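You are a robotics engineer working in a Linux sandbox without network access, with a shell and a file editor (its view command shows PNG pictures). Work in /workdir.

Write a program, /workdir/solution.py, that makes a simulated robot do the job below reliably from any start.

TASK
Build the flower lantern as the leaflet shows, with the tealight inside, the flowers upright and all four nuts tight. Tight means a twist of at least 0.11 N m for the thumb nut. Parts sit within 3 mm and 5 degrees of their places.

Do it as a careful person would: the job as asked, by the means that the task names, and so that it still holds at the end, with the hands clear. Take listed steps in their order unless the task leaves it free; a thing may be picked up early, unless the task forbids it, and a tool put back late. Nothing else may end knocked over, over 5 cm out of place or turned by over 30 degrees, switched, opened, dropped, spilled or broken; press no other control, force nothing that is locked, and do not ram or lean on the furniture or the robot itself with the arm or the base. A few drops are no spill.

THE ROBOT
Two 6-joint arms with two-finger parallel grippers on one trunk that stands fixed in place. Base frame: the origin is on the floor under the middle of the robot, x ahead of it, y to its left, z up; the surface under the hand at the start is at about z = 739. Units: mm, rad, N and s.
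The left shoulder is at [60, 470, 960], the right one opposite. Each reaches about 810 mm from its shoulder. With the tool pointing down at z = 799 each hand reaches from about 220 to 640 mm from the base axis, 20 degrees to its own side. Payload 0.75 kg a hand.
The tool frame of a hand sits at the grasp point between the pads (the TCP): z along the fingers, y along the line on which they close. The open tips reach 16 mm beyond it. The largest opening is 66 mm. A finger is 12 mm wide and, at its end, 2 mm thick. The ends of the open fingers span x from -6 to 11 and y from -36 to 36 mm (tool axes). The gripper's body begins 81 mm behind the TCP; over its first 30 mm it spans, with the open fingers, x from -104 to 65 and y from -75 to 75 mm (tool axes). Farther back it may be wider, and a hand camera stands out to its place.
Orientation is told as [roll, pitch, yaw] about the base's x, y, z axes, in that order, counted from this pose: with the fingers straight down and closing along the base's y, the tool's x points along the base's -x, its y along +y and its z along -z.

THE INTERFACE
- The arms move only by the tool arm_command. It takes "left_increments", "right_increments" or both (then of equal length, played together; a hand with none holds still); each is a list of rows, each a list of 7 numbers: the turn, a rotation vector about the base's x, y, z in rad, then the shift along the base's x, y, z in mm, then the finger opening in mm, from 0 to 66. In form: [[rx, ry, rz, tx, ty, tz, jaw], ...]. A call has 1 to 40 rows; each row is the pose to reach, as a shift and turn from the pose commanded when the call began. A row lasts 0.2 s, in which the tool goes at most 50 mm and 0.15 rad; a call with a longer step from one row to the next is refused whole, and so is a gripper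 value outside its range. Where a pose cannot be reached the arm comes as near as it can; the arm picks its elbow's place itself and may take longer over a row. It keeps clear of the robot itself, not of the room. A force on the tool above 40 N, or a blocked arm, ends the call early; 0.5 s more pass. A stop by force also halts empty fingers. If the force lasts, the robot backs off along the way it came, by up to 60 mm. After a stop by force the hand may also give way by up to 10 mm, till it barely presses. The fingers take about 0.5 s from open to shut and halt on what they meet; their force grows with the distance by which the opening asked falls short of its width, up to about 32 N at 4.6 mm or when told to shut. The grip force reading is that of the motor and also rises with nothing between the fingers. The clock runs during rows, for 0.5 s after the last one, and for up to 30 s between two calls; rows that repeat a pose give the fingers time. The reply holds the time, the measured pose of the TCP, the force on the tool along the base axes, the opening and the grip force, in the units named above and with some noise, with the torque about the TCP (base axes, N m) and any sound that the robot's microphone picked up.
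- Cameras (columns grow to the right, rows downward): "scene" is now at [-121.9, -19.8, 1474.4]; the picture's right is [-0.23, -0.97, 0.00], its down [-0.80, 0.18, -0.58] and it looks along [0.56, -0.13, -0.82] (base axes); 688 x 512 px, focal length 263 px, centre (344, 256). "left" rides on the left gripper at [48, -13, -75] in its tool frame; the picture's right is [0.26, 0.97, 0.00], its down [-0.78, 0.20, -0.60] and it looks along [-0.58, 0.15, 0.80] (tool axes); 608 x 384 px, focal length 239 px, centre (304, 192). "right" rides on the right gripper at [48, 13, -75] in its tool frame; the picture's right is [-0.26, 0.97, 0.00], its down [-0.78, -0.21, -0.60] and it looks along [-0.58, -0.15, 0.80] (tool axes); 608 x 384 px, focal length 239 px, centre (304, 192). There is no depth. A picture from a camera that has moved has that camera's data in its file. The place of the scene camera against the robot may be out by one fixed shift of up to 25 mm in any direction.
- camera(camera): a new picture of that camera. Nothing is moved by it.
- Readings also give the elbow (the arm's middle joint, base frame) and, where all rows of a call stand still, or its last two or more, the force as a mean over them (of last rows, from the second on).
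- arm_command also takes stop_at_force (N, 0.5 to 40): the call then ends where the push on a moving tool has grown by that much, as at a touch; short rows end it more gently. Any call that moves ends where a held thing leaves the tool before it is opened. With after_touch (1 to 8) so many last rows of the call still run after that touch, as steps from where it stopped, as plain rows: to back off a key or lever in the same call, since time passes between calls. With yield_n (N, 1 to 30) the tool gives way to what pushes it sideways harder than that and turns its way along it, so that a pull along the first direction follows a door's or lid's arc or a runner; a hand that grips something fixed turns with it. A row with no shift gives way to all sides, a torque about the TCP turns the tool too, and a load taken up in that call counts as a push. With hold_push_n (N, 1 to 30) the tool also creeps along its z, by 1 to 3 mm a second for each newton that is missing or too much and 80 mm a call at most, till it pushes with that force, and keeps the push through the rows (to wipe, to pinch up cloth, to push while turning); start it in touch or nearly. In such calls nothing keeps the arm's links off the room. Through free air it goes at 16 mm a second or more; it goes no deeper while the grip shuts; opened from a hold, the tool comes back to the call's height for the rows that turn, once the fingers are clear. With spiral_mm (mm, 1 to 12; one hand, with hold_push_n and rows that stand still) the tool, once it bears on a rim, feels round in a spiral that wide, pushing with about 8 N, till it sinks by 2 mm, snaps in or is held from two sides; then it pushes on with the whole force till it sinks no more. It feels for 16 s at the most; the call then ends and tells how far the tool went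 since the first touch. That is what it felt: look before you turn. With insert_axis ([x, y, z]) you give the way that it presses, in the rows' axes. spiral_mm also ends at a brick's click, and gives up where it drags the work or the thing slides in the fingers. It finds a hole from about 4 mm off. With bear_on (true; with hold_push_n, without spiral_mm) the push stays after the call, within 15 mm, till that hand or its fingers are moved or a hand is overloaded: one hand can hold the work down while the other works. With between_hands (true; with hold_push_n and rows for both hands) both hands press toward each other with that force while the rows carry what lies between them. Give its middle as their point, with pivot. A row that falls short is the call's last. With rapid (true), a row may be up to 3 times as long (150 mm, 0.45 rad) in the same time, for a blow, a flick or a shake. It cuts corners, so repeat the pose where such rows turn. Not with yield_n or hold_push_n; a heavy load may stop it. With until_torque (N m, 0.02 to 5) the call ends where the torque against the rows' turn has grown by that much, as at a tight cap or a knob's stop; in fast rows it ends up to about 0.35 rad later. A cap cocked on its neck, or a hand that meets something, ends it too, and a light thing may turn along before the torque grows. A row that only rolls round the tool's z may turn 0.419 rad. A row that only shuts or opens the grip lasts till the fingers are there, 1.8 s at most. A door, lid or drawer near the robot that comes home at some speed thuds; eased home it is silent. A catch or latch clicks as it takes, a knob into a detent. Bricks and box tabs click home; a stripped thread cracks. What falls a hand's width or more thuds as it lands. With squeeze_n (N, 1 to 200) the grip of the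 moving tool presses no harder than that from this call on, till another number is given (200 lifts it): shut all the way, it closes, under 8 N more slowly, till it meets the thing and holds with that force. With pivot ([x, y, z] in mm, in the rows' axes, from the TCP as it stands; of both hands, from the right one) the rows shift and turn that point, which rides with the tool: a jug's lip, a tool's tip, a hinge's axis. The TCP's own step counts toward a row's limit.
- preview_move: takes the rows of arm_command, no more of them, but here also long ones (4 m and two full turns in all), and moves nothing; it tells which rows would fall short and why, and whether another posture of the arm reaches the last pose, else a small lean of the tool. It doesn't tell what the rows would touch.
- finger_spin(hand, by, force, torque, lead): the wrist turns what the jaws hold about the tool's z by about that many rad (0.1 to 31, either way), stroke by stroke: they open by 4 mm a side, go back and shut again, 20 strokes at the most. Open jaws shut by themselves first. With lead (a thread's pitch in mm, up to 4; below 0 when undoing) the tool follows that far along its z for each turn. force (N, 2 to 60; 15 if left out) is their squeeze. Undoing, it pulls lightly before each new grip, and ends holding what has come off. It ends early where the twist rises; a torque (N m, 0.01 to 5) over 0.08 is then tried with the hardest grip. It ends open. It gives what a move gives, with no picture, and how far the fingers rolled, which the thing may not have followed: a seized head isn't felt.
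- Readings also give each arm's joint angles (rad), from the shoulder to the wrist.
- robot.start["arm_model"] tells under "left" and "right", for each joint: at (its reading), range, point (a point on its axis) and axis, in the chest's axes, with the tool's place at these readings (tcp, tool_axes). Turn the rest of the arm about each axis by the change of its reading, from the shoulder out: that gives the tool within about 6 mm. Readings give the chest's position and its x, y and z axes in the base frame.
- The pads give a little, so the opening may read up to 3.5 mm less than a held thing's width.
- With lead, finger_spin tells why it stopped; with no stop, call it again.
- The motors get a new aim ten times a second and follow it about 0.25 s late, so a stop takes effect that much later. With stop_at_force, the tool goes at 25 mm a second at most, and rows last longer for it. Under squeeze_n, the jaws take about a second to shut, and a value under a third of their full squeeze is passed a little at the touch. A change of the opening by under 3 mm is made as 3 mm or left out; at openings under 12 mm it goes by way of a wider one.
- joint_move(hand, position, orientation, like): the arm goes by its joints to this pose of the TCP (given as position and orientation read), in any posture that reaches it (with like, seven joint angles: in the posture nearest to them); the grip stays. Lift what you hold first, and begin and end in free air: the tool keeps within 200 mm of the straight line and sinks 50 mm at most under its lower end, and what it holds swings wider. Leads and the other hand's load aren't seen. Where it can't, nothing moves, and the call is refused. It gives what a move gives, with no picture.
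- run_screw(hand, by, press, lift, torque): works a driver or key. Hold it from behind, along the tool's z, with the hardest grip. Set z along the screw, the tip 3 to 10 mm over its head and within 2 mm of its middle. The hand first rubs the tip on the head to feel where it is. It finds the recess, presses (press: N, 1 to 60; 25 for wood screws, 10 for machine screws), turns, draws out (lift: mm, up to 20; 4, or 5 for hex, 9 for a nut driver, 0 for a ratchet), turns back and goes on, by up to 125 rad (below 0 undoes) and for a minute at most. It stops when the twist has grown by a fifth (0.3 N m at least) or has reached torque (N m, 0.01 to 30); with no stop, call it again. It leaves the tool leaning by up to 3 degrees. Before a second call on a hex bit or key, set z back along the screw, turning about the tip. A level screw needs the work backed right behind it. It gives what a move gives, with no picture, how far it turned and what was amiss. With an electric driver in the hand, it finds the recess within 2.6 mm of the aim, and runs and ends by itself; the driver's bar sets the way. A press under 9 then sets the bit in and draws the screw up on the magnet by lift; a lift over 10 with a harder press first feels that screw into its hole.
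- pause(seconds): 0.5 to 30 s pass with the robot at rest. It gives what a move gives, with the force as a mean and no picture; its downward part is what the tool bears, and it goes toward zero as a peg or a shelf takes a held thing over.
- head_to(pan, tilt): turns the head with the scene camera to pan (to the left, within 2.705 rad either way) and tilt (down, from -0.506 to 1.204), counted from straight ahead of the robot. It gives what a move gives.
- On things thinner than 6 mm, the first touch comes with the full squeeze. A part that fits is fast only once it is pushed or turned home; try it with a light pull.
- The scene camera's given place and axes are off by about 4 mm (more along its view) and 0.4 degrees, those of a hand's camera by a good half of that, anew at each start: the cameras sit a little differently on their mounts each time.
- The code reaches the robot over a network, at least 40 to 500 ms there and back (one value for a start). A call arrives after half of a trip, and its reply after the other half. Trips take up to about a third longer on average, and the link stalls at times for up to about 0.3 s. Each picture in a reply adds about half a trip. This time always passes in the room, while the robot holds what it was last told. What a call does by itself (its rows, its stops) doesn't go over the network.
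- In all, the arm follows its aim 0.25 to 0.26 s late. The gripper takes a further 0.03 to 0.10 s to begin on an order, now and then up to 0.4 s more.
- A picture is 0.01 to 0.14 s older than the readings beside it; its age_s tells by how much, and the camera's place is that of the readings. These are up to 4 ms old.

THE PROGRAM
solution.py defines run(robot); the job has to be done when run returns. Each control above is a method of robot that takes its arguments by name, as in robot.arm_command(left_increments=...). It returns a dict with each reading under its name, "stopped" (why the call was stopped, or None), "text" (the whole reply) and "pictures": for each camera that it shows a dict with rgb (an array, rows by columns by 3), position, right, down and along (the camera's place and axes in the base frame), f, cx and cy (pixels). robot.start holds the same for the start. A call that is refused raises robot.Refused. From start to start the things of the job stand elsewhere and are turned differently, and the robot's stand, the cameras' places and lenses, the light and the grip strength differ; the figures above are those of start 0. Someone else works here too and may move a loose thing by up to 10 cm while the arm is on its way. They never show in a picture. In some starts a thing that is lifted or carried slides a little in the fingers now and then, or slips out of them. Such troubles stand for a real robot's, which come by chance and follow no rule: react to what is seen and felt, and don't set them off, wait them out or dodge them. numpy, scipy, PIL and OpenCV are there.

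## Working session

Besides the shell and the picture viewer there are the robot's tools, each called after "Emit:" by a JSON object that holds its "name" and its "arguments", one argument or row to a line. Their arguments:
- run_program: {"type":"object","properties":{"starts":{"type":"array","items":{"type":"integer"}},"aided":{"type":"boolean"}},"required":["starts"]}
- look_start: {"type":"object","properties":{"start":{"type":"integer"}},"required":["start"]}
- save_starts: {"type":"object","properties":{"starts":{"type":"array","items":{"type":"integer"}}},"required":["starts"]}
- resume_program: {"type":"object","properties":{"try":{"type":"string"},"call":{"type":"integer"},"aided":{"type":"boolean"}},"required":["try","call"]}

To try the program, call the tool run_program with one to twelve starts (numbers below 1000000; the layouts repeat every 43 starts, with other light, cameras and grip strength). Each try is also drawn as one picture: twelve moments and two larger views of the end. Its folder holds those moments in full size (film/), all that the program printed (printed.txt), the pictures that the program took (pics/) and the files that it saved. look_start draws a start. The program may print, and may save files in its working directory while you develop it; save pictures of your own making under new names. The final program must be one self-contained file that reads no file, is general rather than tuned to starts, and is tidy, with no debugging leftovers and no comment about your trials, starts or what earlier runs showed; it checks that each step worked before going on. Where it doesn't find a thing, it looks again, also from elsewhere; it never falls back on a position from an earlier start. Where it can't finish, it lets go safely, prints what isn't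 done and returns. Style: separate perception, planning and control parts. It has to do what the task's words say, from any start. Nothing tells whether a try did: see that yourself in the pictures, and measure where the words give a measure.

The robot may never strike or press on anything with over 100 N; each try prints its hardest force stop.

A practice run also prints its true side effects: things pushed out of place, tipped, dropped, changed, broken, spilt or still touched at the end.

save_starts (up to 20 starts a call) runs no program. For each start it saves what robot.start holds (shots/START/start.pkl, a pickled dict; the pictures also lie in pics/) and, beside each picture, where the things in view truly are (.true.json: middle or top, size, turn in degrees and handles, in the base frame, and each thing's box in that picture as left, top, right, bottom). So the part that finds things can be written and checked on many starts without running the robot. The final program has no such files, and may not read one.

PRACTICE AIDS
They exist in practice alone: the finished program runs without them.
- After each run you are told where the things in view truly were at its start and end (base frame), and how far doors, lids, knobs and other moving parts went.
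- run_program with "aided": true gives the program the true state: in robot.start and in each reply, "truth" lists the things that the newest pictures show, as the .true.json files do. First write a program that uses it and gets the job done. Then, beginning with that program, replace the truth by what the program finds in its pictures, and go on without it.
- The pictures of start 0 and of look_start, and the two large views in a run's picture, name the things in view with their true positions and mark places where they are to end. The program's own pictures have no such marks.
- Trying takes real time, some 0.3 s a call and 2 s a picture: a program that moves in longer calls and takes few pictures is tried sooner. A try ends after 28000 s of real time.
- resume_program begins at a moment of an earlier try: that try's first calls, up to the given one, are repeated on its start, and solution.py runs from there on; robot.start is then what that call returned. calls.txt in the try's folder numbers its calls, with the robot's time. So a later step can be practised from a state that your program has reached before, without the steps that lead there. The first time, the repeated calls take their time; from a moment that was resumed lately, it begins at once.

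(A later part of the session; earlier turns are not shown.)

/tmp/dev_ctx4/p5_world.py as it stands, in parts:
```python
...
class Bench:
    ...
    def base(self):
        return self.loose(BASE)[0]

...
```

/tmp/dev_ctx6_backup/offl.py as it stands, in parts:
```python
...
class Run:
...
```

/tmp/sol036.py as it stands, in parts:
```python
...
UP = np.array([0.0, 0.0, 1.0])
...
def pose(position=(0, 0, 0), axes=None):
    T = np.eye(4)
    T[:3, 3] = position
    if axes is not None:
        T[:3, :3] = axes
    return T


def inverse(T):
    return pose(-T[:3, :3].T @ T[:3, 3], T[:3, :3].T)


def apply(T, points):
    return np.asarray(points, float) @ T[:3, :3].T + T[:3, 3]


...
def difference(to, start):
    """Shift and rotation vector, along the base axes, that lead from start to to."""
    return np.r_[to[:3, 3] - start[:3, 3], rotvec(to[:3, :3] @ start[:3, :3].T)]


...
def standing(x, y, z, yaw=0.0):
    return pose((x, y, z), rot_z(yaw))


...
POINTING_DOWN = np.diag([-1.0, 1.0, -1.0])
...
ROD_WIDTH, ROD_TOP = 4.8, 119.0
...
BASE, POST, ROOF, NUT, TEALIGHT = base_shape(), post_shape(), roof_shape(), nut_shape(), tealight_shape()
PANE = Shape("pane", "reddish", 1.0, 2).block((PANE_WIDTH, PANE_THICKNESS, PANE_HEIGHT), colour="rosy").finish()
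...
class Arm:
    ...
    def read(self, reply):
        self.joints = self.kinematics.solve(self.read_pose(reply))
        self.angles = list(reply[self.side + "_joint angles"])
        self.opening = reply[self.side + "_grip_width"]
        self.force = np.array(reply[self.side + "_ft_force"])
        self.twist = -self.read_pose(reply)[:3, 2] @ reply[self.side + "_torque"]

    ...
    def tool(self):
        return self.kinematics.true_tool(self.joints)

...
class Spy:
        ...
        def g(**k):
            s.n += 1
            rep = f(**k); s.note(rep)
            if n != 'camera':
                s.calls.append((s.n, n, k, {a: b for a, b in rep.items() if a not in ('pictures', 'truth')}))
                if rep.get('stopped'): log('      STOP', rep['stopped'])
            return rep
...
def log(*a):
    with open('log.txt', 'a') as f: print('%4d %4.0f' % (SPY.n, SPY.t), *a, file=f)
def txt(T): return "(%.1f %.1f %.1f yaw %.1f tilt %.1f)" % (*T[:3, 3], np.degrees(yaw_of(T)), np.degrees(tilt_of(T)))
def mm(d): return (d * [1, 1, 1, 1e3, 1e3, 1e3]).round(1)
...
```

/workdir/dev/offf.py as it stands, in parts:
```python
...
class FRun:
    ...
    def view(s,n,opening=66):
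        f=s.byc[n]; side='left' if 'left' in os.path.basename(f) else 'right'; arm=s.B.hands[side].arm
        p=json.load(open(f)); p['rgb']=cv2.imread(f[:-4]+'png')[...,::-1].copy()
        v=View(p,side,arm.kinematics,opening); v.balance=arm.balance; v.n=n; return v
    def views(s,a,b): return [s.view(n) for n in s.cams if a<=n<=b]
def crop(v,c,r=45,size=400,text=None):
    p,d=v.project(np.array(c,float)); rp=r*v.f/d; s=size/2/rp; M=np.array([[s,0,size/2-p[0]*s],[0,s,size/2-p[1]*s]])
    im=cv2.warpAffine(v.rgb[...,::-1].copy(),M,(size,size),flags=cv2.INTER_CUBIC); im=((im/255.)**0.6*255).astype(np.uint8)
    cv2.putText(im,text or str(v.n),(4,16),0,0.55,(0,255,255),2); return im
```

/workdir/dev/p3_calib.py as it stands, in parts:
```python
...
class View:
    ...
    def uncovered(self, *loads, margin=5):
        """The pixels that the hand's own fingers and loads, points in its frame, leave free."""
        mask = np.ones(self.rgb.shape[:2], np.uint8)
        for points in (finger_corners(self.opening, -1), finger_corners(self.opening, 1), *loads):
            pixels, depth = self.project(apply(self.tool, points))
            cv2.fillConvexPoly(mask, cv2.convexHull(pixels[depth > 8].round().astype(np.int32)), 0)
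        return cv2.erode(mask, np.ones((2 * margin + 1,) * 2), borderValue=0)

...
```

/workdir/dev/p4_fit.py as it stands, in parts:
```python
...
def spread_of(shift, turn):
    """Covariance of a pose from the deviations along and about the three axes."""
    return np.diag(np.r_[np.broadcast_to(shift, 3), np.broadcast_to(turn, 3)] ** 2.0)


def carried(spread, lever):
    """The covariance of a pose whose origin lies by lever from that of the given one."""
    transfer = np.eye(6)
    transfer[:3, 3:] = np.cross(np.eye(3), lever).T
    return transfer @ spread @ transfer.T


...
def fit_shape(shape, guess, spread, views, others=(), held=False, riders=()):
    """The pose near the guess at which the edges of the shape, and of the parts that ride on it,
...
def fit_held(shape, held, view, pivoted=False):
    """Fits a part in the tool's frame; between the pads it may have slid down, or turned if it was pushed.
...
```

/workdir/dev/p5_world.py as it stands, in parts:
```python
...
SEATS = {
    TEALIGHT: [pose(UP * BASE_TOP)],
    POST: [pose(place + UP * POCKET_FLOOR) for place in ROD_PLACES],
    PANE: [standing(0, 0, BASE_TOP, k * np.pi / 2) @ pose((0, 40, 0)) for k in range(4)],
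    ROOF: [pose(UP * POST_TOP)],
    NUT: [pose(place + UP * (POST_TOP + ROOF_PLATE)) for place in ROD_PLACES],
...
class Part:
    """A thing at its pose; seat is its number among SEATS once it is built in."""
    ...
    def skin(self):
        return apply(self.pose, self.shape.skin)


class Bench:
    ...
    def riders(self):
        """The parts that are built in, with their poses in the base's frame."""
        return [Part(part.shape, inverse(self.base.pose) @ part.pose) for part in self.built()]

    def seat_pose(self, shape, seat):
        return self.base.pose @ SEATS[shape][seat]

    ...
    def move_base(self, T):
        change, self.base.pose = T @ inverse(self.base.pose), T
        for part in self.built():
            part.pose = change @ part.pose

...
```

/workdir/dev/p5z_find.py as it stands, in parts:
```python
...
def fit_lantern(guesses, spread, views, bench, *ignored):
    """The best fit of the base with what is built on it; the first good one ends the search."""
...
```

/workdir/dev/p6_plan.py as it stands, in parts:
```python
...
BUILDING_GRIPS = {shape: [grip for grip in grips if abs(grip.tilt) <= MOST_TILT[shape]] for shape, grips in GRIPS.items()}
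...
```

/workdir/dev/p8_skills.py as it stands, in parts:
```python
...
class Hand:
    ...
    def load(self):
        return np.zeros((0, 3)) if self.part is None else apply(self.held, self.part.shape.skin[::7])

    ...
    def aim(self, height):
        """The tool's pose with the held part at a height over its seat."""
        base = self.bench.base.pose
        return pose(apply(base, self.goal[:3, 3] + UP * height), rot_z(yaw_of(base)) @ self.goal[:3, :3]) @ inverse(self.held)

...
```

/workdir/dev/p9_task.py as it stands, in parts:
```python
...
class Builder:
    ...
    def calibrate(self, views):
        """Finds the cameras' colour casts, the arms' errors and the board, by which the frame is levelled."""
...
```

View /tmp/o.png

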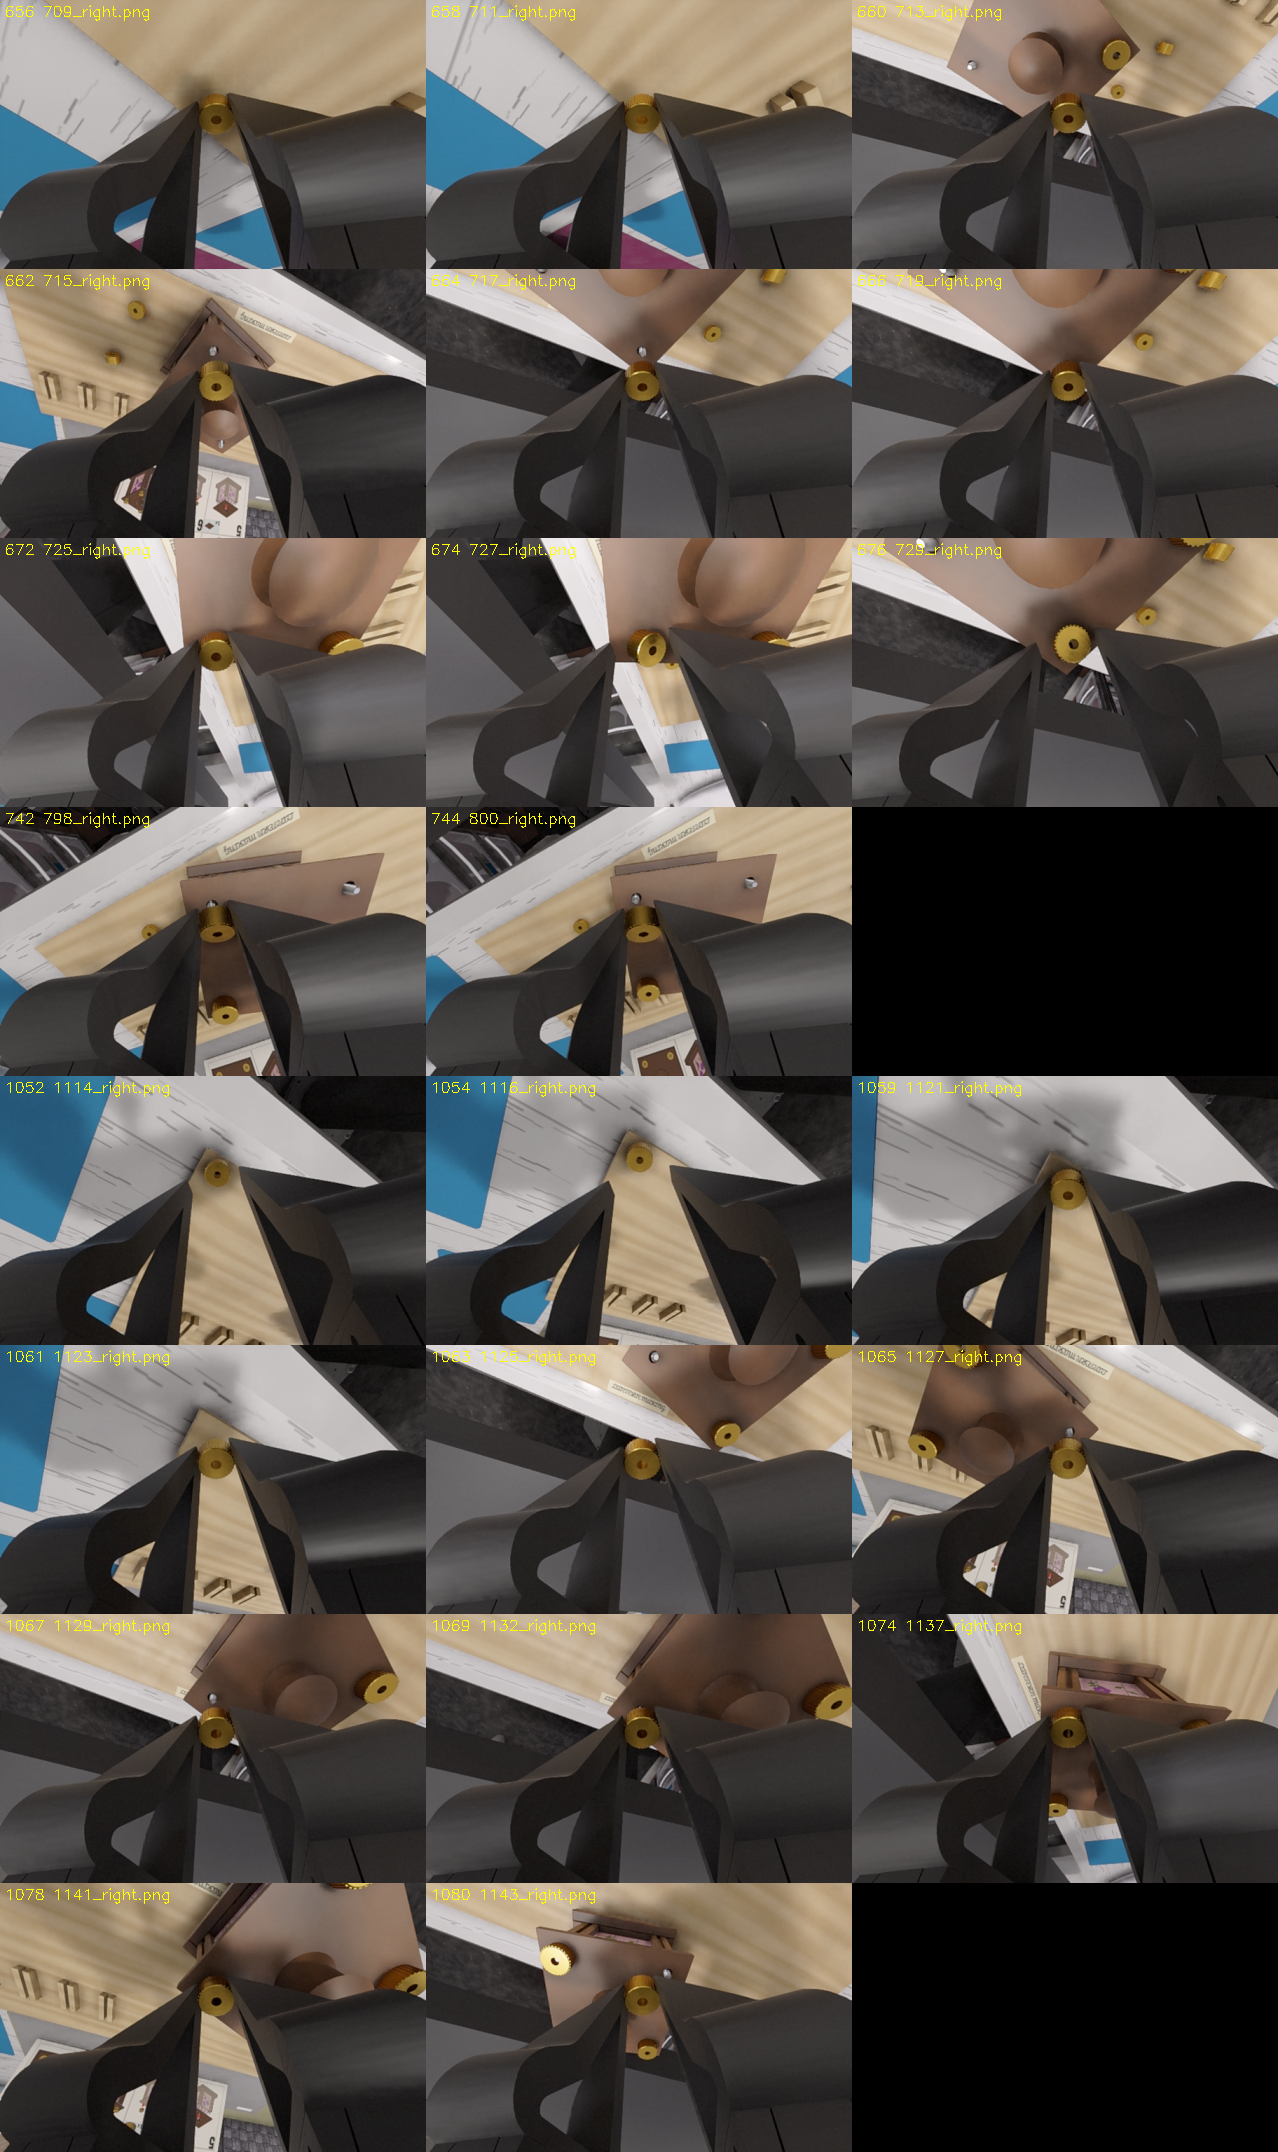

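```bash
cd /workdir; cat > /tmp/aim.py <<'E'
import re,glob,numpy as np,pickle
np.set_printoptions(precision=2,suppress=True,linewidth=220)
num=lambda s:[float(x) for x in re.findall(r'-?\d+\.?\d*(?:e-?\d+)?',s)]
rows=[]
for d in sorted(glob.glob('/workdir/runs/03[689]_*')):
    try: L=open(d+'/log.txt').read().split('\n'); C={c[0]:c for c in pickle.load(open(d+'/calls.pkl','rb'))}
    except: continue
    nut=False; cur={}; last=None
    for l in L:
        t=l[10:].strip()
        if t.startswith('tip'): v=num(t); cur=dict(tip=v[:3],sup=v[3],single=v[5:9],tipcall=int(l[:4])); last=None
        if not cur and last is None: continue
        if t.startswith('above') and cur: v=num(t); cur['miss']=v[:3]; cur['held']=v[9:12]; cur['abovecall']=int(l[:4])
        if t.startswith('on rod'):
            v=num(t); cur['left']=v[0]; cur['F']=v[1:4]; n=int(l[:4]); side='left' if 'left_increments' in C[n][2] else 'right'
            P=lambda n:np.array(C[n][3][side+'_position']); O=lambda n:np.array(C[n][3][side+'_orientation'])
            cur['press']=P(n)-P(n-1); cur['turn']=O(n)-O(n-1); cur['side']=side; cur['pos']=P(n); cur['q']=np.array(C[n][3][side+'_joint angles'])[[0,1,3,4,5,6]]
            cur['dq']=cur['q']-np.array(C[n-1][3][side+'_joint angles'])[[0,1,3,4,5,6]]
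            if n+1 in C: cur['roll']=P(n+1)-P(n)
        if t.startswith('held') and 'left' in cur: cur['slid']=num(t)[:7]
        if t.startswith('height'): last=dict(cur,run=d.split('/')[-1],call=int(l[:4]),h=num(t)[0]); rows.append(last); cur={}
        if t.startswith('nut gap') and last is not None and 'gap' not in last: last['gap']=num(t)[0]; last['gapsup']=num(t)[4]; last['shift']=num(t)[1:3]
        if t.startswith('turned') and last is not None: last['tight']=t.endswith('True')
        if t.startswith(('TROUBLE','BUILD')): last=None
pickle.dump(rows,open('/tmp/aim.pkl','wb'))
G=[r for r in rows if r.get('tight')]; Bd=[r for r in rows if not r.get('tight')]
A=lambda R,k:np.array([r[k] for r in R])
print(len(G),len(Bd))
h=A(G,'h'); tz=A(G,'tip')[:,2]; print('h',h.mean(),h.std(),'tipz',tz.mean(),tz.std(),'h-tz',(h-tz).mean(),(h-tz).std(),'gap',A(G,'gap').std(),(A(G,'gap')-tz).std())
print('press',A(G,'press').mean(0),A(G,'press').std(0),'left',A(G,'left').mean(),A(G,'left').std(), 'F',A(G,'F').mean(0))
x=A(G,'left')-tz-A(G,'slid')[:,2]; print('left-tz-slid',x.mean(),x.std())
for r in Bd: print(r['run'],r['call'],r['side'][0],'h %.1f h-tz %.1f left %.1f'%(r['h'],r['h']-r['tip'][2],r['left']),'tip',np.array(r['tip']),r['sup'],'miss',np.array(r['miss']),'press',r['press'],'dq',(r['dq']*1e3).round(),'F',np.array(r['F']),'slid',np.array(r['slid'][:3]),'roll',r.get('roll'))
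print()
for r in G[::9]: print(r['run'],r['call'],r['side'][0],'h %.1f h-tz %.1f left %.1f'%(r['h'],r['h']-r['tip'][2],r['left']),'tip',np.array(r['tip']),r['sup'],'miss',np.array(r['miss']),'press',r['press'],'dq',(r['dq']*1e3).round(),'F',np.array(r['F']),'slid',np.array(r['slid'][:3]),'roll',r.get('roll'))
E
python3 /tmp/aim.py
```

```text
125 14
h 4.388 0.9763278138002623 tipz -1.3456 0.9477133743912238 h-tz 5.733599999999999 1.0834717532081768 gap 0.8164149925129988 0.8254017203762056
press [ 0.35  0.2  -5.83] [0.83 0.65 1.53] left -2.8327999999999993 0.8101136710363552 F [ 0.91  0.62 11.73]
left-tz-slid -0.9160000000000001 1.3377832410372017
036_start38 759 r h 8.9 h-tz 9.5 left 0.2 tip [ 0.9  0.5 -0.6] 0.74 miss [-0.2  0.  -0.5] press [ 0.6  1.6 -3.8] dq [  3.   3.   6. -11. -17.   5.] F [2.1 0.8 8.1] slid [ 0.3 -0.3 -1.2] roll [-3.5  1.8 -0.7]
036_start41 761 r h 7.7 h-tz 9.0 left -0.5 tip [ 0.4 -0.1 -1.3] 0.98 miss [ 0.1 -0.3 -0.5] press [ 1.7 -0.5 -4.5] dq [ -4.   3.  10.   0. -18. -13.] F [ 0.3 -0.5 13.7] slid [ 0.4  0.1 -1.2] roll [ 1.9 -1.  -1. ]
038_start115 761 r h 7.2 h-tz 6.9 left -1.2 tip [ 0.6 -0.2  0.3] 0.97 miss [0.3 0.3 0.7] press [ 2.   0.8 -4.2] dq [  0.   1.   9.  -6. -23.   2.] F [ 4.3  1.7 11.8] slid [ 1.  -0.  -2.6] roll [-1.5  1.9 -2. ]
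038_start115 882 r h 7.3 h-tz 8.5 left -2.5 tip [-0.4  0.  -1.2] 0.96 miss [-0.2 -0.6  2.2] press [ 0.7 -0.2 -3.8] dq [ -2.   5.   7.   2. -14.  -2.] F [-1.5 -0.7 14. ] slid [-1.8  0.4 -2.6] roll [-0.1  1.9 -0.7]
038_start129 672 r h 7.7 h-tz 9.8 left -4.1 tip [ 1.2  0.1 -2.1] 0.97 miss [ 0.5 -0.1  1. ] press [ 1.7  1.  -6.6] dq [ -6.   7.  12.   7. -30.  -8.] F [2.1 2.9 9.6] slid [-1.5 -0.  -4.2] roll [-1.6  1.2 -0.4]
038_start96 1153 l h 6.0 h-tz 6.7 left -3.2 tip [ 0.8 -0.6 -0.7] 0.46 miss [0.5 0.3 2.7] press [ 0.5 -0.7 -4. ] dq [  0.   6.   5.  -3. -16.  14.] F [-1.  -0.2 10.6] slid [ 0.1 -0.1 -3.4] roll [-2.2 -0.8 -2.2]
038_start96 1243 l h 1.8 h-tz 2.0 left -0.6 tip [ 0.8 -1.3 -0.2] 0.45 miss [-0.3 -0.1  0.5] press [ 0.4  0.4 -3.6] dq [ -1.   0.  13.   2. -23.  -7.] F [-1.3  1.1 11.3] slid [ 0.3  0.1 -0.1] roll [-5.3 -1.1 -5.8]
039_start139 478 r h 8.8 h-tz 8.3 left -2.7 tip [0.6 0.6 0.5] 0.6 miss [0.1 0.6 1.6] press [ 0.8  0.6 -4.5] dq [ -2. -22.  55.   6. -54.   2.] F [ 9.  11.3  1.6] slid [ 0. -0.  0.] roll [ 0.2 -0.2  5. ]
039_start139 492 r h 7.1 h-tz 7.2 left -0.6 tip [ 1.2  0.6 -0.1] 0.5 miss [ 0.2 -0.3  1.4] press [-0.2 -0.1 -2.6] dq [  0. -21.  50.  -2. -40.   9.] F [8.6 8.4 2.8] slid [-0.1 -0.   0.1] roll [-0.7  0.6  0.8]
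039_start139 509 r h 8.1 h-tz 7.5 left -1.4 tip [1.1 0.3 0.6] 0.52 miss [-0.6  0.1  4.9] press [0.  0.7 0.1] dq [  2. -16.  30.  -5. -26.   3.] F [ 9.9 10.4  1.3] slid [-0.9  0.3 -1.5] roll [-2.1  0.6  1.3]
039_start139 750 r h 8.0 h-tz 7.1 left -2.9 tip [0.9 0.2 0.9] 0.58 miss [-0.4  0.2  3.7] press [ 0.6 -0.4 -2.7] dq [  0.   0.   9.  -2. -12.   2.] F [ 0.1 -1.3 14.3] slid [-1.7  0.2 -3.2] roll [ 2.2  3.  -0.2]
039_start139 908 r h 7.1 h-tz 6.1 left 0.1 tip [1.2 0.5 1. ] 0.61 miss [-0.2  0.2  0.8] press [ 1.3 -0.6 -2.7] dq [ -5.   0.   7.   5. -10.  -5.] F [-5.2 -5.1  7.5] slid [-0.4 -0.1  0.7] roll [ 2.8 -2.2 -0.3]
039_start139 921 r h 0.8 h-tz -0.1 left -0.2 tip [1.3 0.7 0.9] 0.5 miss [ 0.4 -0.2 -0.2] press [ 1.5  0.1 -3.9] dq [ 0.  7.  1. -6. -8.  7.] F [ 0.5  0.5 11.3] slid [ 0.3 -0.2  0.1] roll [-0.1 -4.2 -7. ]
039_start90 824 r h 3.3 h-tz 4.0 left -2.9 tip [-0.3  0.  -0.7] 0.68 miss [-0.2  0.2  1.5] press [ 1.9 -0.1 -4.9] dq [ -1.   4.  14.   0. -30.  -2.] F [ 1.4  2.2 11.2] slid [-1.9 -0.2 -2. ] roll [-3.9  0.3 -3.8]

036_start152 441 r h 3.8 h-tz 4.9 left -2.9 tip [-0.2 -0.3 -1.1] 0.88 miss [-0.3 -0.   0.3] press [ 1.   1.4 -6.1] dq [  0.   9.   5.   0. -19.   0.] F [ 4.7  4.1 13.1] slid [-0.6  0.1 -0.6] roll [-1.8 -0.4 -2. ]
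036_start31 728 r h 4.9 h-tz 4.9 left -3.0 tip [ 1.4  0.  -0. ] 0.93 miss [ 0.3 -0.4 -0.1] press [ 0.8 -0.6 -6.6] dq [ -4.   4.  18.   0. -28.  -9.] F [ 1.9  0.9 14.1] slid [-1.7  0.1 -1.4] roll [ 0.   1.  -1.3]
036_start33 696 l h 4.7 h-tz 6.4 left -2.9 tip [-0.3  0.7 -1.7] 0.91 miss [ 0.3  0.5 -0.6] press [ 0.2  1.  -7. ] dq [ -2.   2.  21.   0. -25.   0.] F [ 0.8  0.2 13.1] slid [ 0.2 -0.1 -0.6] roll [ 0.8 -0.1 -1. ]
036_start39 504 r h 4.2 h-tz 6.1 left -2.5 tip [ 0.1 -1.1 -1.9] 0.72 miss [-0.   0.1 -0.2] press [ 2.4  1.2 -6.2] dq [ -4.   4.  14.   3. -32. -10.] F [2.6 3.6 3.6] slid [-1.3 -0.2  0.1] roll [-0.4 -1.1 -1.2]
036_start41 583 r h 3.8 h-tz 4.9 left -3.2 tip [ 0.1  0.1 -1.1] 0.87 miss [ 0.2 -0.3  0.9] press [ 0.  -0.7 -5.8] dq [ -2.   4.  10.   1. -13.  -8.] F [ 3.6  5.6 13.5] slid [-0.2 -0.1  0.2] roll [ 0.6  0.5 -0.9]
038_start115 774 r h 4.8 h-tz 5.2 left -1.5 tip [ 0.3 -0.2 -0.4] 0.88 miss [-0.1 -0.3  0.3] press [ 2.6  1.1 -4.8] dq [ -4.  -2.  17.   0. -35.  -2.] F [ 5.9  4.5 11.9] slid [-0.3 -0.4 -1.2] roll [-2.7 -1.3 -2.8]
038_start141 958 r h 5.2 h-tz 5.5 left -2.0 tip [-0.1 -0.3 -0.3] 0.99 miss [0.3 0.5 0.4] press [ 0.4 -0.1 -5.1] dq [ -2.   5.   9.   2. -20.   2.] F [-1.8 -0.8 14.5] slid [-0.8 -0.1 -0.9] roll [ 0.2  0.3 -1.6]
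038_start37 959 r h 4.0 h-tz 6.6 left -3.2 tip [-0.9  0.4 -2.6] 0.94 miss [-0.1  0.4 -0.4] press [-0.1  0.5 -7.1] dq [  0.   5.  14.   0. -23.   2.] F [ 1.  -0.7 10.6] slid [-0.2 -0.1  0.1] roll [ 0.4  0.1 -0.8]
038_start87 692 r h 3.8 h-tz 5.5 left -3.0 tip [-0.3 -0.5 -1.7] 0.83 miss [-0.6  0.1  0.9] press [ 0.3  0.3 -5.6] dq [  2.   5.   9.  -7. -16.   4.] F [ 5.4  3.3 14.5] slid [-0.1 -0.2 -0.1] roll [-0.9  1.  -1.2]
039_start101 529 r h 4.2 h-tz 5.5 left -3.0 tip [-0.2  0.5 -1.3] 0.83 miss [ 0.3 -0.3  1.9] press [ 0.8  0.2 -4.6] dq [  1.   5.   7.  -7. -14.   4.] F [-0.4 -1.8 13.1] slid [-0.2  0.2 -1.8] roll [-1.   1.2 -2.2]
039_start130 719 r h 3.2 h-tz 5.4 left -3.1 tip [-0.1  0.7 -2.2] 0.87 miss [-0.   0.4  0.8] press [ 0.1  0.5 -5.8] dq [  0.   9.   7.   0. -16.   1.] F [ 0.5 -0.2 13.3] slid [-0.6 -0.1  1.1] roll [-0.4  0.5 -0.6]
039_start238 662 r h 4.5 h-tz 5.3 left -2.7 tip [ 0.5  0.2 -0.8] 0.81 miss [-0.3 -0.1 -0.7] press [ 2.1  1.  -6.9] dq [ -2.   7.  12.   0. -26.   0.] F [ 2.1  5.6 10.9] slid [ 0.6 -0.1 -3.7] roll [-2.5  0.  -4.7]
039_start64 732 r h 4.7 h-tz 7.3 left -3.4 tip [ 0.6 -0.4 -2.6] 0.93 miss [ 0.1  0.4 -0.3] press [-0.2  0.4 -7.2] dq [  2.   5.  12.  -2. -19.   2.] F [ 0.3  0.4 10.5] slid [-0.3  0.  -0.8] roll [ 0.7 -0.2 -0.8]
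039_start90 624 r h 3.9 h-tz 5.3 left -2.5 tip [-0.8 -0.2 -1.4] 0.91 miss [-0.3 -0.3 -1.5] press [ 0.4 -0.7 -7.6] dq [  0.  -2.  32.  -5. -35.   7.] F [ 5.   2.9 12.6] slid [ 0.6 -0.2  0.9] roll [ 1.5 -2.6 -0.7]
```

```bash
cd /workdir; cat > /tmp/aim2.py <<'E'
import pickle,numpy as np
np.set_printoptions(precision=2,suppress=True,linewidth=220)
rows=pickle.load(open('/tmp/aim.pkl','rb')); cache={}; out=[]; steps=[]
for r in rows:
    C=cache.setdefault(r['run'],None) or {c[0]:c for c in pickle.load(open('/workdir/runs/%s/calls.pkl'%r['run'],'rb'))}; cache={r['run']:C}
    s=r['side']; P=lambda n:np.array(C[n][3][s+'_position']); n=r['abovecall']; m=n
    while m-1 in C: m-=1
    goal=P(n)+r['miss']; rad=goal-[60,470 if s=='left' else -470,0]; rad[2]=0; R=np.linalg.norm(rad); rad/=R; tan=np.cross([0,0,1],rad); F=np.array([rad,tan,[0,0,1]])
    out.append([R,n-m,*(F@(P(m)-goal)),*(F@r['press']),*(F@r['miss']),r.get('tight',False)])
    for k in range(m+1,n+1): steps.append([*(F@(goal-P(k-1))),*(F@(goal-P(k)))])
O=np.array(out,float); S=np.array(steps)
print('line dev mean',O[:,2:5].mean(0),'sd',O[:,2:5].std(0),'nudges',np.bincount(O[:,1].astype(int)))
for lo,hi in ((0,500),(500,540),(540,560),(560,575),(575,700)):
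    m=(O[:,0]>=lo)&(O[:,0]<hi); print(lo,hi,m.sum(),'line',O[m,2:5].mean(0),O[m,2:5].std(0),'press',O[m,5:8].mean(0),O[m,5:8].std(0),'bad',(O[m,-1]==0).sum())
print('nudge before sd',S[:,:3].std(0),'after mean',S[:,3:].mean(0),'sd',S[:,3:].std(0), 'after lateral pct',np.percentile(np.hypot(S[:,3],S[:,4]),[50,75,90,97]))
print(O[O[:,-1]==0])
E
python3 /tmp/aim2.py
```

```text
line dev mean [ 0.04 -0.06  0.4 ] sd [0.64 0.56 1.28] nudges [62 31 13  9 24]
0 500 58 line [ 0.06 -0.05  0.43] [0.56 0.58 0.67] press [ 0.21 -0.11 -5.61] [0.69 0.66 1.4 ] bad 6
500 540 38 line [-0.04 -0.12  0.32] [0.78 0.53 1.05] press [ 0.59 -0.05 -5.59] [0.69 0.98 1.46] bad 4
540 560 26 line [ 0.1  -0.13  0.47] [0.49 0.41 1.31] press [ 0.67 -0.39 -5.64] [0.69 0.68 1.54] bad 1
560 575 11 line [0.08 0.17 1.05] [0.49 0.72 1.17] press [ 0.38  0.03 -6.24] [0.73 0.84 2.38] bad 0
575 700 6 line [-0.01  0.06 -0.73] [1.05 0.72 3.8 ] press [ 0.34 -0.5  -4.6 ] [0.47 0.65 2.89] bad 3
nudge before sd [0.79 0.63 1.89] after mean [0.16 0.01 1.46] sd [0.61 0.47 1.51] after lateral pct [0.61 0.86 1.21 1.61]
[[518.09   0.     0.1   -0.18   0.5    1.69   0.24  -3.8   -0.1    0.18  -0.5    0.  ]
 [496.8    0.     0.21   0.24   0.5    0.41  -1.72  -4.5   -0.21  -0.24  -0.5    0.  ]
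 [521.81   1.     0.43  -0.42   0.5    2.    -0.81  -4.2    0.42   0.01   0.7    0.  ]
 [442.58   4.    -0.78   0.92   0.4    0.35  -0.64  -3.8   -0.57  -0.28   2.2    0.  ]
 [478.05   3.     0.24  -1.37   0.3    1.73  -0.94  -6.6    0.17  -0.48   1.     0.  ]
 [452.76   4.     0.49   1.3    1.4    0.83  -0.23  -4.     0.2    0.55   2.7    0.  ]
 [455.17   0.     0.17   0.27  -0.5    0.06   0.56  -3.6   -0.17  -0.27   0.5    0.  ]
 [580.86   1.    -0.52  -0.46  -2.8    0.98  -0.2   -4.5    0.52   0.32   1.6    0.  ]
 [581.33   1.     1.93   0.38   3.4   -0.21   0.08  -2.6   -0.09  -0.35   1.4    0.  ]
 [581.85   4.    -1.22   0.92  -7.5    0.52   0.47   0.1   -0.32   0.51   4.9    0.  ]
 [540.19   4.     1.06  -0.11   1.7    0.12  -0.71  -2.7   -0.13   0.43   3.7    0.  ]
 [533.29   4.     2.65  -1.3    4.4    0.27  -1.41  -2.7    0.05   0.28   0.8    0.  ]
 [533.67   0.    -0.07   0.44   0.2    0.95  -1.16  -3.9    0.07  -0.44  -0.2    0.  ]
 [471.01   1.     1.18  -0.68  -0.2    1.22  -1.46  -4.9    0.01   0.28   1.5    0.  ]]
```

```bash
cd /workdir; export OMP_NUM_THREADS=1 OPENBLAS_NUM_THREADS=1; cat > /tmp/cal.py <<'E'
exec(open('/workdir/dev/offf.py').read())
def prep(run):
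    global log
    R=FRun(run); B=R.B; log=lambda *a,**k:None; f='/tmp/cal_%s.pkl'%run
    if not os.path.exists(f):
        B.calibrate(R.views(0,62)); pickle.dump({s:(h.arm.kinematics.errors,h.arm.kinematics.stand,h.arm.balance) for s,h in B.hands.items()}|{'board':B.bench.board},open(f,'wb'))
    c=pickle.load(open(f,'rb')); B.bench.board=c['board']
    for s,h in B.hands.items(): h.arm.kinematics.errors,h.arm.kinematics.stand,h.arm.balance=c[s]
    return R,B,B.bench
def complete(bench,T,shapes=(POST,PANE,ROOF)):
    bench.base.pose=T
    for sh in shapes:
        for k in range(len(SEATS[sh])):
            p=Part(sh,bench.seat_pose(sh,k)); p.seat=k; bench.parts.append(p)
def sheet(ims,n=4,out='/tmp/o.png'):
    ims=list(ims)
    while len(ims)%n: ims.append(0*ims[0])
    cv2.imwrite(out,np.vstack([np.hstack(ims[k:k+n]) for k in range(0,len(ims),n)]))
E
cat > /tmp/b319.py <<'E'
exec(open('/tmp/cal.py').read())
R,B,bench=prep('043_start319'); complete(bench,standing(330,0,bench.level,0)); ims=[]
for group in ((662,664,666,672,674,676),(1065,1067,1069,1074,1078,1080)):
    piv=R.view(group[2]).tool[:3,3]*[1,1,0]+UP*bench.level
    for n in group:
        v=R.view(n,33 if n in (674,676) else 18); c=piv if n<1078 else v.tool[:3,3]*[1,1,0]+UP*bench.level
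        f=max((fit_shape(BASE,standing(*c,a)@pose((-40,-40,0)),spread_of([4,4,3],[0.03,0.03,0.08]),[v],riders=bench.riders()) for a in np.arange(0,6.28,0.17)),key=lambda f:f.support*min(f.seen,400))
        rod=apply(f.pose,(40,40,ROD_TOP)); g=fit_held(NUT,BUILDING_GRIPS[NUT][0].held,v)
        print(n,'tool',v.tool[:3,3].round(1),'lantern',txt(f.pose),'%.2f'%f.support,'rod',rod.round(1),'held',mm(difference(g.pose,BUILDING_GRIPS[NUT][0].held))[[0,1,2,4]],'%.2f'%g.support,(v.tool@g.pose)[:3,3].round(1))
        ims.append(crop(v,apply(v.tool,(0,0,14)),30,320))
sheet(ims)
E
python3 /tmp/b319.py; sed -n 1068,1084p runs/043_start319/calls.txt | awk '{printf "%s:%s:%s ",$1,$2,substr($4,1,3)}'
```

```text
662 tool [302.3 -36.7 925.7] lantern (352.87 -13.38 750.27 yaw 160.91 tilt 0.29) 0.87 rod [301.7 -37.6 869.2] held [-0.47  0.59  2.24  2.74] 0.77 [302.4 -35.9 905.2]
664 tool [300.8 -38.  922.6] lantern (352.89 -13.20 750.70 yaw 160.92 tilt 0.33) 0.86 rod [302.1 -38.6 869.6] held [-0.68  0.68  2.5   0.67] 0.70 [300.6 -39.1 901.8]
666 tool [302.9 -37.6 901.1] lantern (352.83 -12.71 750.50 yaw 160.69 tilt 0.46) 0.82 rod [302.  -38.2 869.4] held [-0.51  0.67  2.26  1.56] 0.68 [302.9 -38.5 880.6]
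672 tool [306.2 -38.4 888.3] lantern (353.75 -11.96 749.69 yaw 160.09 tilt 0.57) 0.58 rod [302.2 -37.1 868.3] held [-0.71  0.65  1.26  0.85] 0.74 [306.9 -39.2 868.8]
674 tool [306.1 -38.3 888.1] lantern (352.86 -13.76 749.69 yaw 160.64 tilt 0.32) 0.64 rod [302.2 -37.7 869. ] held [  -7.21    0.17   16.48 -386.94] 0.51 [306.  -45.5 853.4]
676 tool [305.5 -38.2 887.3] lantern (351.55 -13.23 749.98 yaw 160.62 tilt 0.60) 0.74 rod [301.7 -38.  869.4] held [  -5.      2.63    9.42 -607.83] 0.60 [303.1 -43.2 859.6]
1065 tool [328.8  37.7 920.8] lantern (355.10 -10.66 749.46 yaw 71.60 tilt 0.51) 0.66 rod [329.6  41.  868. ] held [-0.44  0.57  0.09  1.21] 0.81 [328.8  38.4 902.4]
1067 tool [328.2  37.5 916.9] lantern (353.94 -11.00 749.69 yaw 71.55 tilt 0.34) 0.76 rod [329.2  40.1 868.6] held [-0.14  0.67 -0.57  2.67] 0.93 [328.4  36.8 899.2]
1069 tool [329.2  39.6 896.2] lantern (354.10 -10.97 749.43 yaw 71.69 tilt 0.32) 0.71 rod [329.   40.2 868.2] held [-0.34  0.56 -0.22  2.13] 0.89 [329.2  38.9 878.1]
1074 tool [329.   41.8 886.7] lantern (352.78 -6.70 751.25 yaw 67.11 tilt 1.57) 0.77 rod [329.8  42.9 871.2] held [-0.75  0.44  0.76  1.08] 0.75 [329.6  41.4 867.7]
1078 tool [328.7  37.1 915.9] lantern (304.40 85.17 756.85 yaw -111.54 tilt 0.97) 0.46 rod [327.2  31.3 874.9] held [-0.81  0.69  1.6   1.16] 0.74 [329.   38.  896.1]
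1080 tool [328.3  37.3 917.3] lantern (281.23 57.74 749.91 yaw -76.21 tilt 1.12) 0.38 rod [331.7  29.4 868.3] held [0.21 0.6  0.93 2.86] 0.80 [328.8  36.9 898.1]
1068:1835.3:arm 1069:1835.7:cam 1070:1837.2:arm 1071:1839.1:arm 1072:1842.8:arm 1073:1843.9:arm 1074:1844.2:cam 1075:1848.2:arm 1076:1850.0:arm 1077:1856.6:arm 1078:1856.9:cam 1079:1859.6:arm 1080:1860.0:cam 1081:1861.3:arm 1082:1862.4:arm 1083:1863.5:arm 1084:1865.2:arm 
```

View /tmp/o.png

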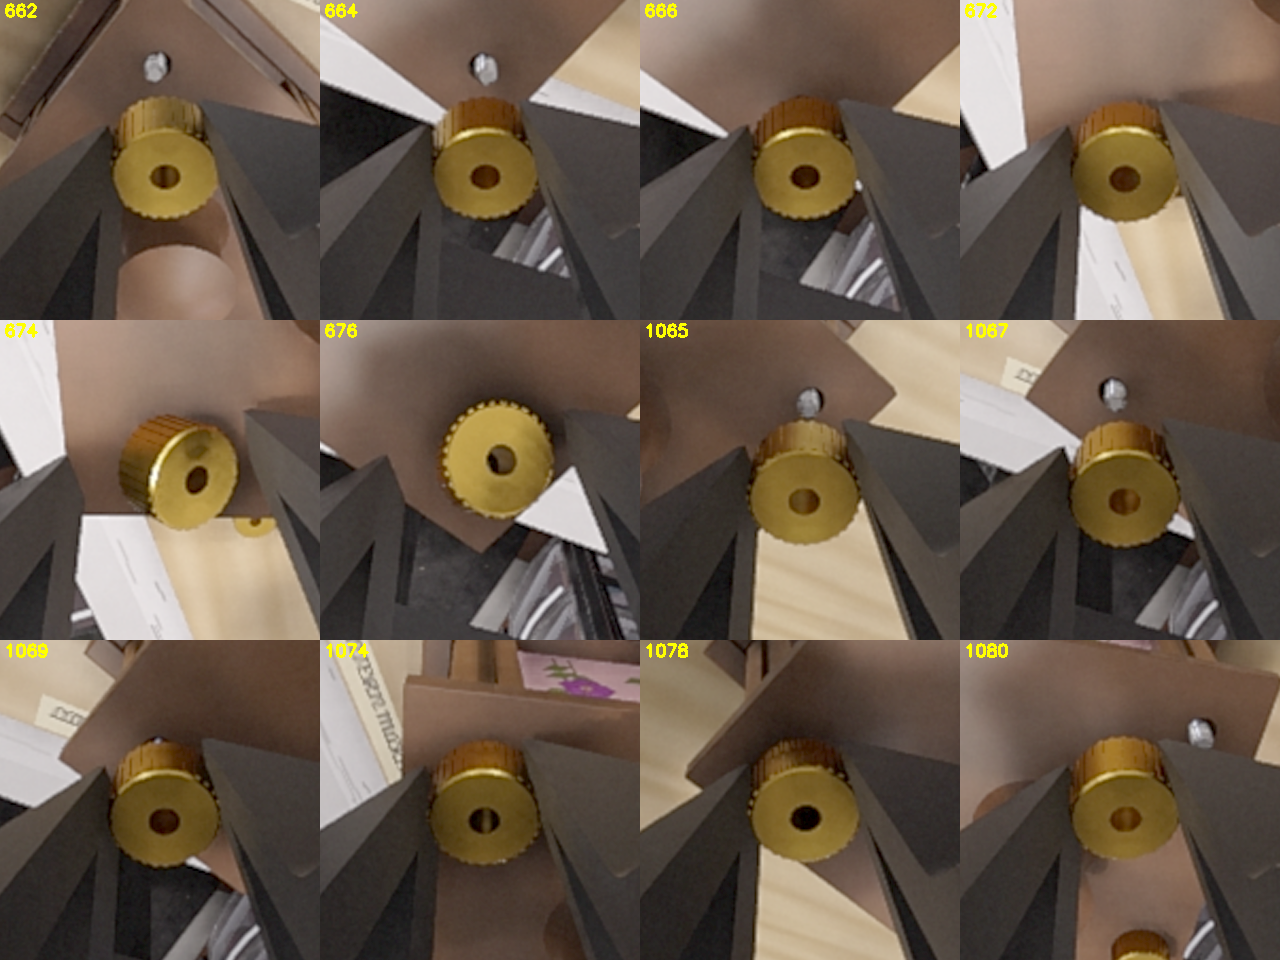

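```bash
cd /workdir
cat dev/offl.py
```

```text
# offline access to a dev run: state, views
exec(open('/workdir/dev/lib.py').read())
import json,re
SHAPES={s.name:s for s in (BASE,POST,ROOF,NUT,TEALIGHT,PANE,RACK,BOARD)}
class Run:
    def __init__(s,run):
        s.dir='/workdir/runs/'+run; s.calls=pickle.load(open(s.dir+'/calls.pkl','rb')); s.states=sorted(int(f[:4]) for f in os.listdir(s.dir+'/state'))
        S=s.state(s.states[0]); s.K={}
        for k,a in S['arms'].items(): K=s.K[k]=Kinematics((60,470*SIDES[k],960),a['mount']); K.errors,K.stand=a['errors'],a['stand']; K.balance=a['balance']
        s.pics={int(os.path.basename(f).split('_')[0]):f for f in glob.glob(s.dir+'/pics/*.json') if 'true' not in f and 'scene' not in f}
        s.cams=[int(l.split()[0]) for l in open(s.dir+'/calls.txt') if l.split()[-1]=='camera']
        s.pics=sorted((json.load(open(f)).get('time_s',int(os.path.basename(f).split('_')[0])),os.path.getmtime(f),f) for f in glob.glob(s.dir+'/pics/*.json') if 'true' not in f and not os.path.basename(f).startswith('000_'))
        s.cams=s.cams[len(s.cams)-len(s.pics):]; s.byc=dict(zip(s.cams,[p[2] for p in s.pics]))
    def state(s,n): return pickle.load(open(s.dir+'/state/%04d.pkl'%max(k for k in s.states if k<=n),'rb'))
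    def bench(s,n):
        S=s.state(n); b=Bench(); b.board=S['board']
        def P(d): p=Part(SHAPES[d['shape']],d['pose']); vars(p).update(d,shape=p.shape); return p
        b.parts=[P(d) for d in S['parts']]; b.base=b.parts[0]; b.racks=[P(d) for d in S['racks']]; return b
    def view(s,n):
        f=s.byc[n]; side='left' if 'left' in os.path.basename(f) else 'right'
        p=json.load(open(f)); p['rgb']=cv2.imread(f[:-4]+'png')[...,::-1].copy()
        r=[c for c in s.calls if c[0]<n]; v=View(p,side,s.K[side],r[-1][3][side+'_grip_width'] if r else 66); v.balance=s.K[side].balance; v.n=n; return v
    def views(s,a,b): return [s.view(n) for n in s.cams if a<=n<=b]
def crop(v,c,r=45,size=400,text=None):
    p,d=v.project(np.array(c,float)); rp=r*v.f/d; s=size/2/rp; M=np.array([[s,0,size/2-p[0]*s],[0,s,size/2-p[1]*s]])
    im=cv2.warpAffine(v.rgb[...,::-1].copy(),M,(size,size),flags=cv2.INTER_CUBIC); im=((im/255.)**0.6*255).astype(np.uint8)
    cv2.putText(im,text or str(v.n),(4,16),0,0.55,(0,255,255),2); return im
```

```bash
cd /workdir; export OMP_NUM_THREADS=1 OPENBLAS_NUM_THREADS=1; cat > /tmp/verd.py <<'E'
exec(open('/workdir/dev/offl.py').read())
log=lambda *a,**k:None
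rows=pickle.load(open('/tmp/aim.pkl','rb')); R=None
for r in rows:
    if R is None or not R.dir.endswith(r['run']): R=Run(r['run'])
    b=R.bench(r['call']); b.parts=[p for p in b.parts if p.shape is not NUT or p.seat is not None]
    v0=R.view(r['tipcall']); v0.free=v0.uncovered(apply(pose(r['held'],POINTING_DOWN),NUT.skin[::7]),margin=2)
    f=fit_lantern([b.base.pose],spread_of([4,4,1],[0.003,0.003,0.05]),[v0],b); b.move_base(f.pose)
    v=R.view(r['call']); held=pose(np.array(r['held'])+r['slid'][:3],POINTING_DOWN); nut=Part(NUT,v.tool@held)
    seat=min(range(4),key=lambda k:np.linalg.norm(b.seat_pose(NUT,k)[:2,3]-nut.pose[:2,3])); res=[]
    for sp in (spread_of([2,2,1],[0.012,0.012,0.06]),spread_of([2,2,1.5],[0.004,0.004,0.06])):
        g=fit_shape(BASE,b.base.pose,carried(sp,b.base.pose[:3,3]-b.seat_pose(NUT,seat)[:3,3]),[v],[nut],riders=b.riders())
        off=apply(inverse(g.pose@SEATS[NUT][seat]),nut.pose[:3,3]); res+=[np.hypot(*off[:2]),off[2],g.support,g.seen]
    r['res']=res
pickle.dump(rows,open('/tmp/verd.pkl','wb'))
G=np.array([[r['h'],*r['res']] for r in rows if r.get('tight')])
print('good mean',G.mean(0),'\n sd',G.std(0),'\n min',G.min(0),'\n max',G.max(0),'\n 2nd',np.sort(G,0)[[1,2,-3,-2]])
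for r in rows:
    if not r.get('tight'): print(r['run'],r['call'],r['h'],np.array(r['res']))
E
time python3 /tmp/verd.py
```

```text
good mean [   4.39    1.09    4.42    0.71 1014.01    1.06    4.43    0.71 1015.5 ] 
 sd [  0.98   0.67   0.95   0.08 407.58   0.67   0.94   0.08 406.72] 
 min [  0.9    0.08  -0.13   0.46 327.     0.07  -0.28   0.45 327.  ] 
 max [   6.9     4.96    6.44    0.86 1872.25    5.      6.4     0.87 1875.06] 
 2nd [[   1.      0.18    1.73    0.47  338.7     0.24    1.73    0.47  335.69]
 [   2.7     0.2     2.25    0.51  373.66    0.24    2.05    0.48  373.67]
 [   6.5     2.64    6.16    0.85 1754.69    2.62    6.28    0.85 1752.8 ]
 [   6.6     3.67    6.37    0.86 1851.72    3.67    6.36    0.86 1851.9 ]]
036_start38 759 8.9 [   5.88    9.59    0.68 1637.37    6.      9.55    0.66 1618.59]
036_start41 761 7.7 [   4.96    7.99    0.79 1083.9     4.92    7.94    0.79 1083.85]
038_start115 761 7.2 [   3.97    7.27    0.75 1636.25    3.93    7.17    0.75 1639.95]
038_start115 882 7.3 [  1.55   6.76   0.76 638.1    1.56   6.78   0.76 638.1 ]
038_start129 672 7.7 [  3.11   7.12   0.77 653.31   3.12   7.14   0.77 653.31]
038_start96 1153 6.0 [  4.92   5.77   0.47 798.04   5.37   6.23   0.44 806.03]
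038_start96 1243 1.8 [  9.61   2.08   0.4  746.56   7.39   2.71   0.32 771.7 ]
039_start139 478 8.8 [   3.03   10.21    0.73 1224.31    3.12   10.26    0.73 1221.66]
039_start139 492 7.1 [   2.01    7.12    0.7  1198.98    2.      7.01    0.7  1201.01]
039_start139 509 8.1 [   4.45    8.47    0.72 1291.46    4.45    8.5     0.72 1294.22]
039_start139 750 8.0 [  1.92   7.4    0.78 573.     2.12   7.15   0.78 567.  ]
039_start139 908 7.1 [  8.19   7.     0.69 504.     8.2    5.76   0.66 501.  ]
039_start139 921 0.8 [  7.49  -1.5    0.46 423.     8.43  -1.56   0.46 429.  ]
039_start90 824 3.3 [ 14.42   2.2    0.57 567.    14.38   2.18   0.62 576.  ]
real	1m0.447s
user	0m58.151s
sys	0m1.407s
```

```bash
cd /workdir; export OMP_NUM_THREADS=1 OPENBLAS_NUM_THREADS=1; cat > /tmp/verd2.py <<'E'
exec(open('/workdir/dev/offl.py').read())
rows=pickle.load(open('/tmp/verd.pkl','rb')); ims=[]
for r in rows:
    odd=r.get('tight') and (r['res'][0]>2.2 or not 2.3<r['res'][1]<6.0)
    if odd: print(r['run'],r['call'],r['h'],np.array(r['res'][:4]),'gap',r['gap'],r['gapsup'],'slid',r['slid'])
    if (odd or not r.get('tight')) and '139' not in r['run'] or r['call']==750:
        R=Run(r['run']); v=R.view(r['call']); ims.append(crop(v,apply(v.tool,(0,0,14)),20,250,'%s %d %s'%(r['run'][-3:],r['call'],'ok' if r.get('tight') else 'BAD')))
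while len(ims)%5: ims.append(0*ims[0])
cv2.imwrite('/tmp/o.png',np.vstack([np.hstack(ims[k:k+5]) for k in range(0,len(ims),5)]))
E
python3 /tmp/verd2.py
```

```text
036_start152 977 6.6 [  0.78   6.16   0.86 373.66] gap 6.51 0.74 slid [-0.6, -0.3, -2.6, 0.1, 0.7, -0.0, 0.73]
036_start31 517 4.2 [   1.29    2.25    0.69 1007.88] gap 4.96 0.74 slid [0.0, -0.2, -4.1, 0.1, -0.0, 0.0, 0.83]
036_start38 772 5.7 [   0.54    6.44    0.66 1601.15] gap 7.26 0.76 slid [-0.6, -0.1, -0.3, 0.1, 1.2, -0.2, 0.74]
038_start115 895 6.9 [  1.31   6.37   0.77 605.65] gap 6.26 0.61 slid [-1.6, 0.3, -4.3, -1.0, 0.2, -0.3, 0.64]
038_start57 518 4.0 [   2.31    3.39    0.47 1341.1 ] gap 5.49 0.7 slid [-1.3, -0.1, 0.4, -0.8, 3.3, -0.3, 0.72]
038_start60 783 6.1 [   0.27    6.07    0.7  1252.13] gap 5.64 0.76 slid [-1.8, 0.3, -3.7, -0.7, 1.2, -0.2, 0.9]
038_start96 1022 1.0 [   4.96   -0.13    0.67 1608.32] gap 4.33 0.74 slid [0.9, 0.5, 0.5, -0.0, -1.3, -0.1, 0.62]
039_start120 548 3.3 [  2.64   2.98   0.68 897.08] gap 5.43 0.75 slid [0.6, -0.2, 0.1, -0.4, 0.6, 0.1, 0.69]
039_start120 637 5.0 [   2.46    3.58    0.67 1318.28] gap 5.7 0.7 slid [-0.7, -0.1, 0.3, -0.1, 1.3, 0.0, 0.69]
039_start69 446 5.6 [   0.73    6.04    0.74 1367.3 ] gap 5.65 0.75 slid [0.2, -0.2, -1.0, -0.4, 2.0, 0.5, 0.81]
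039_start69 644 0.9 [   3.67    1.73    0.7  1586.69] gap 6.24 0.73 slid [-0.4, 0.5, 2.7, -0.3, 0.6, 0.0, 0.24]
```

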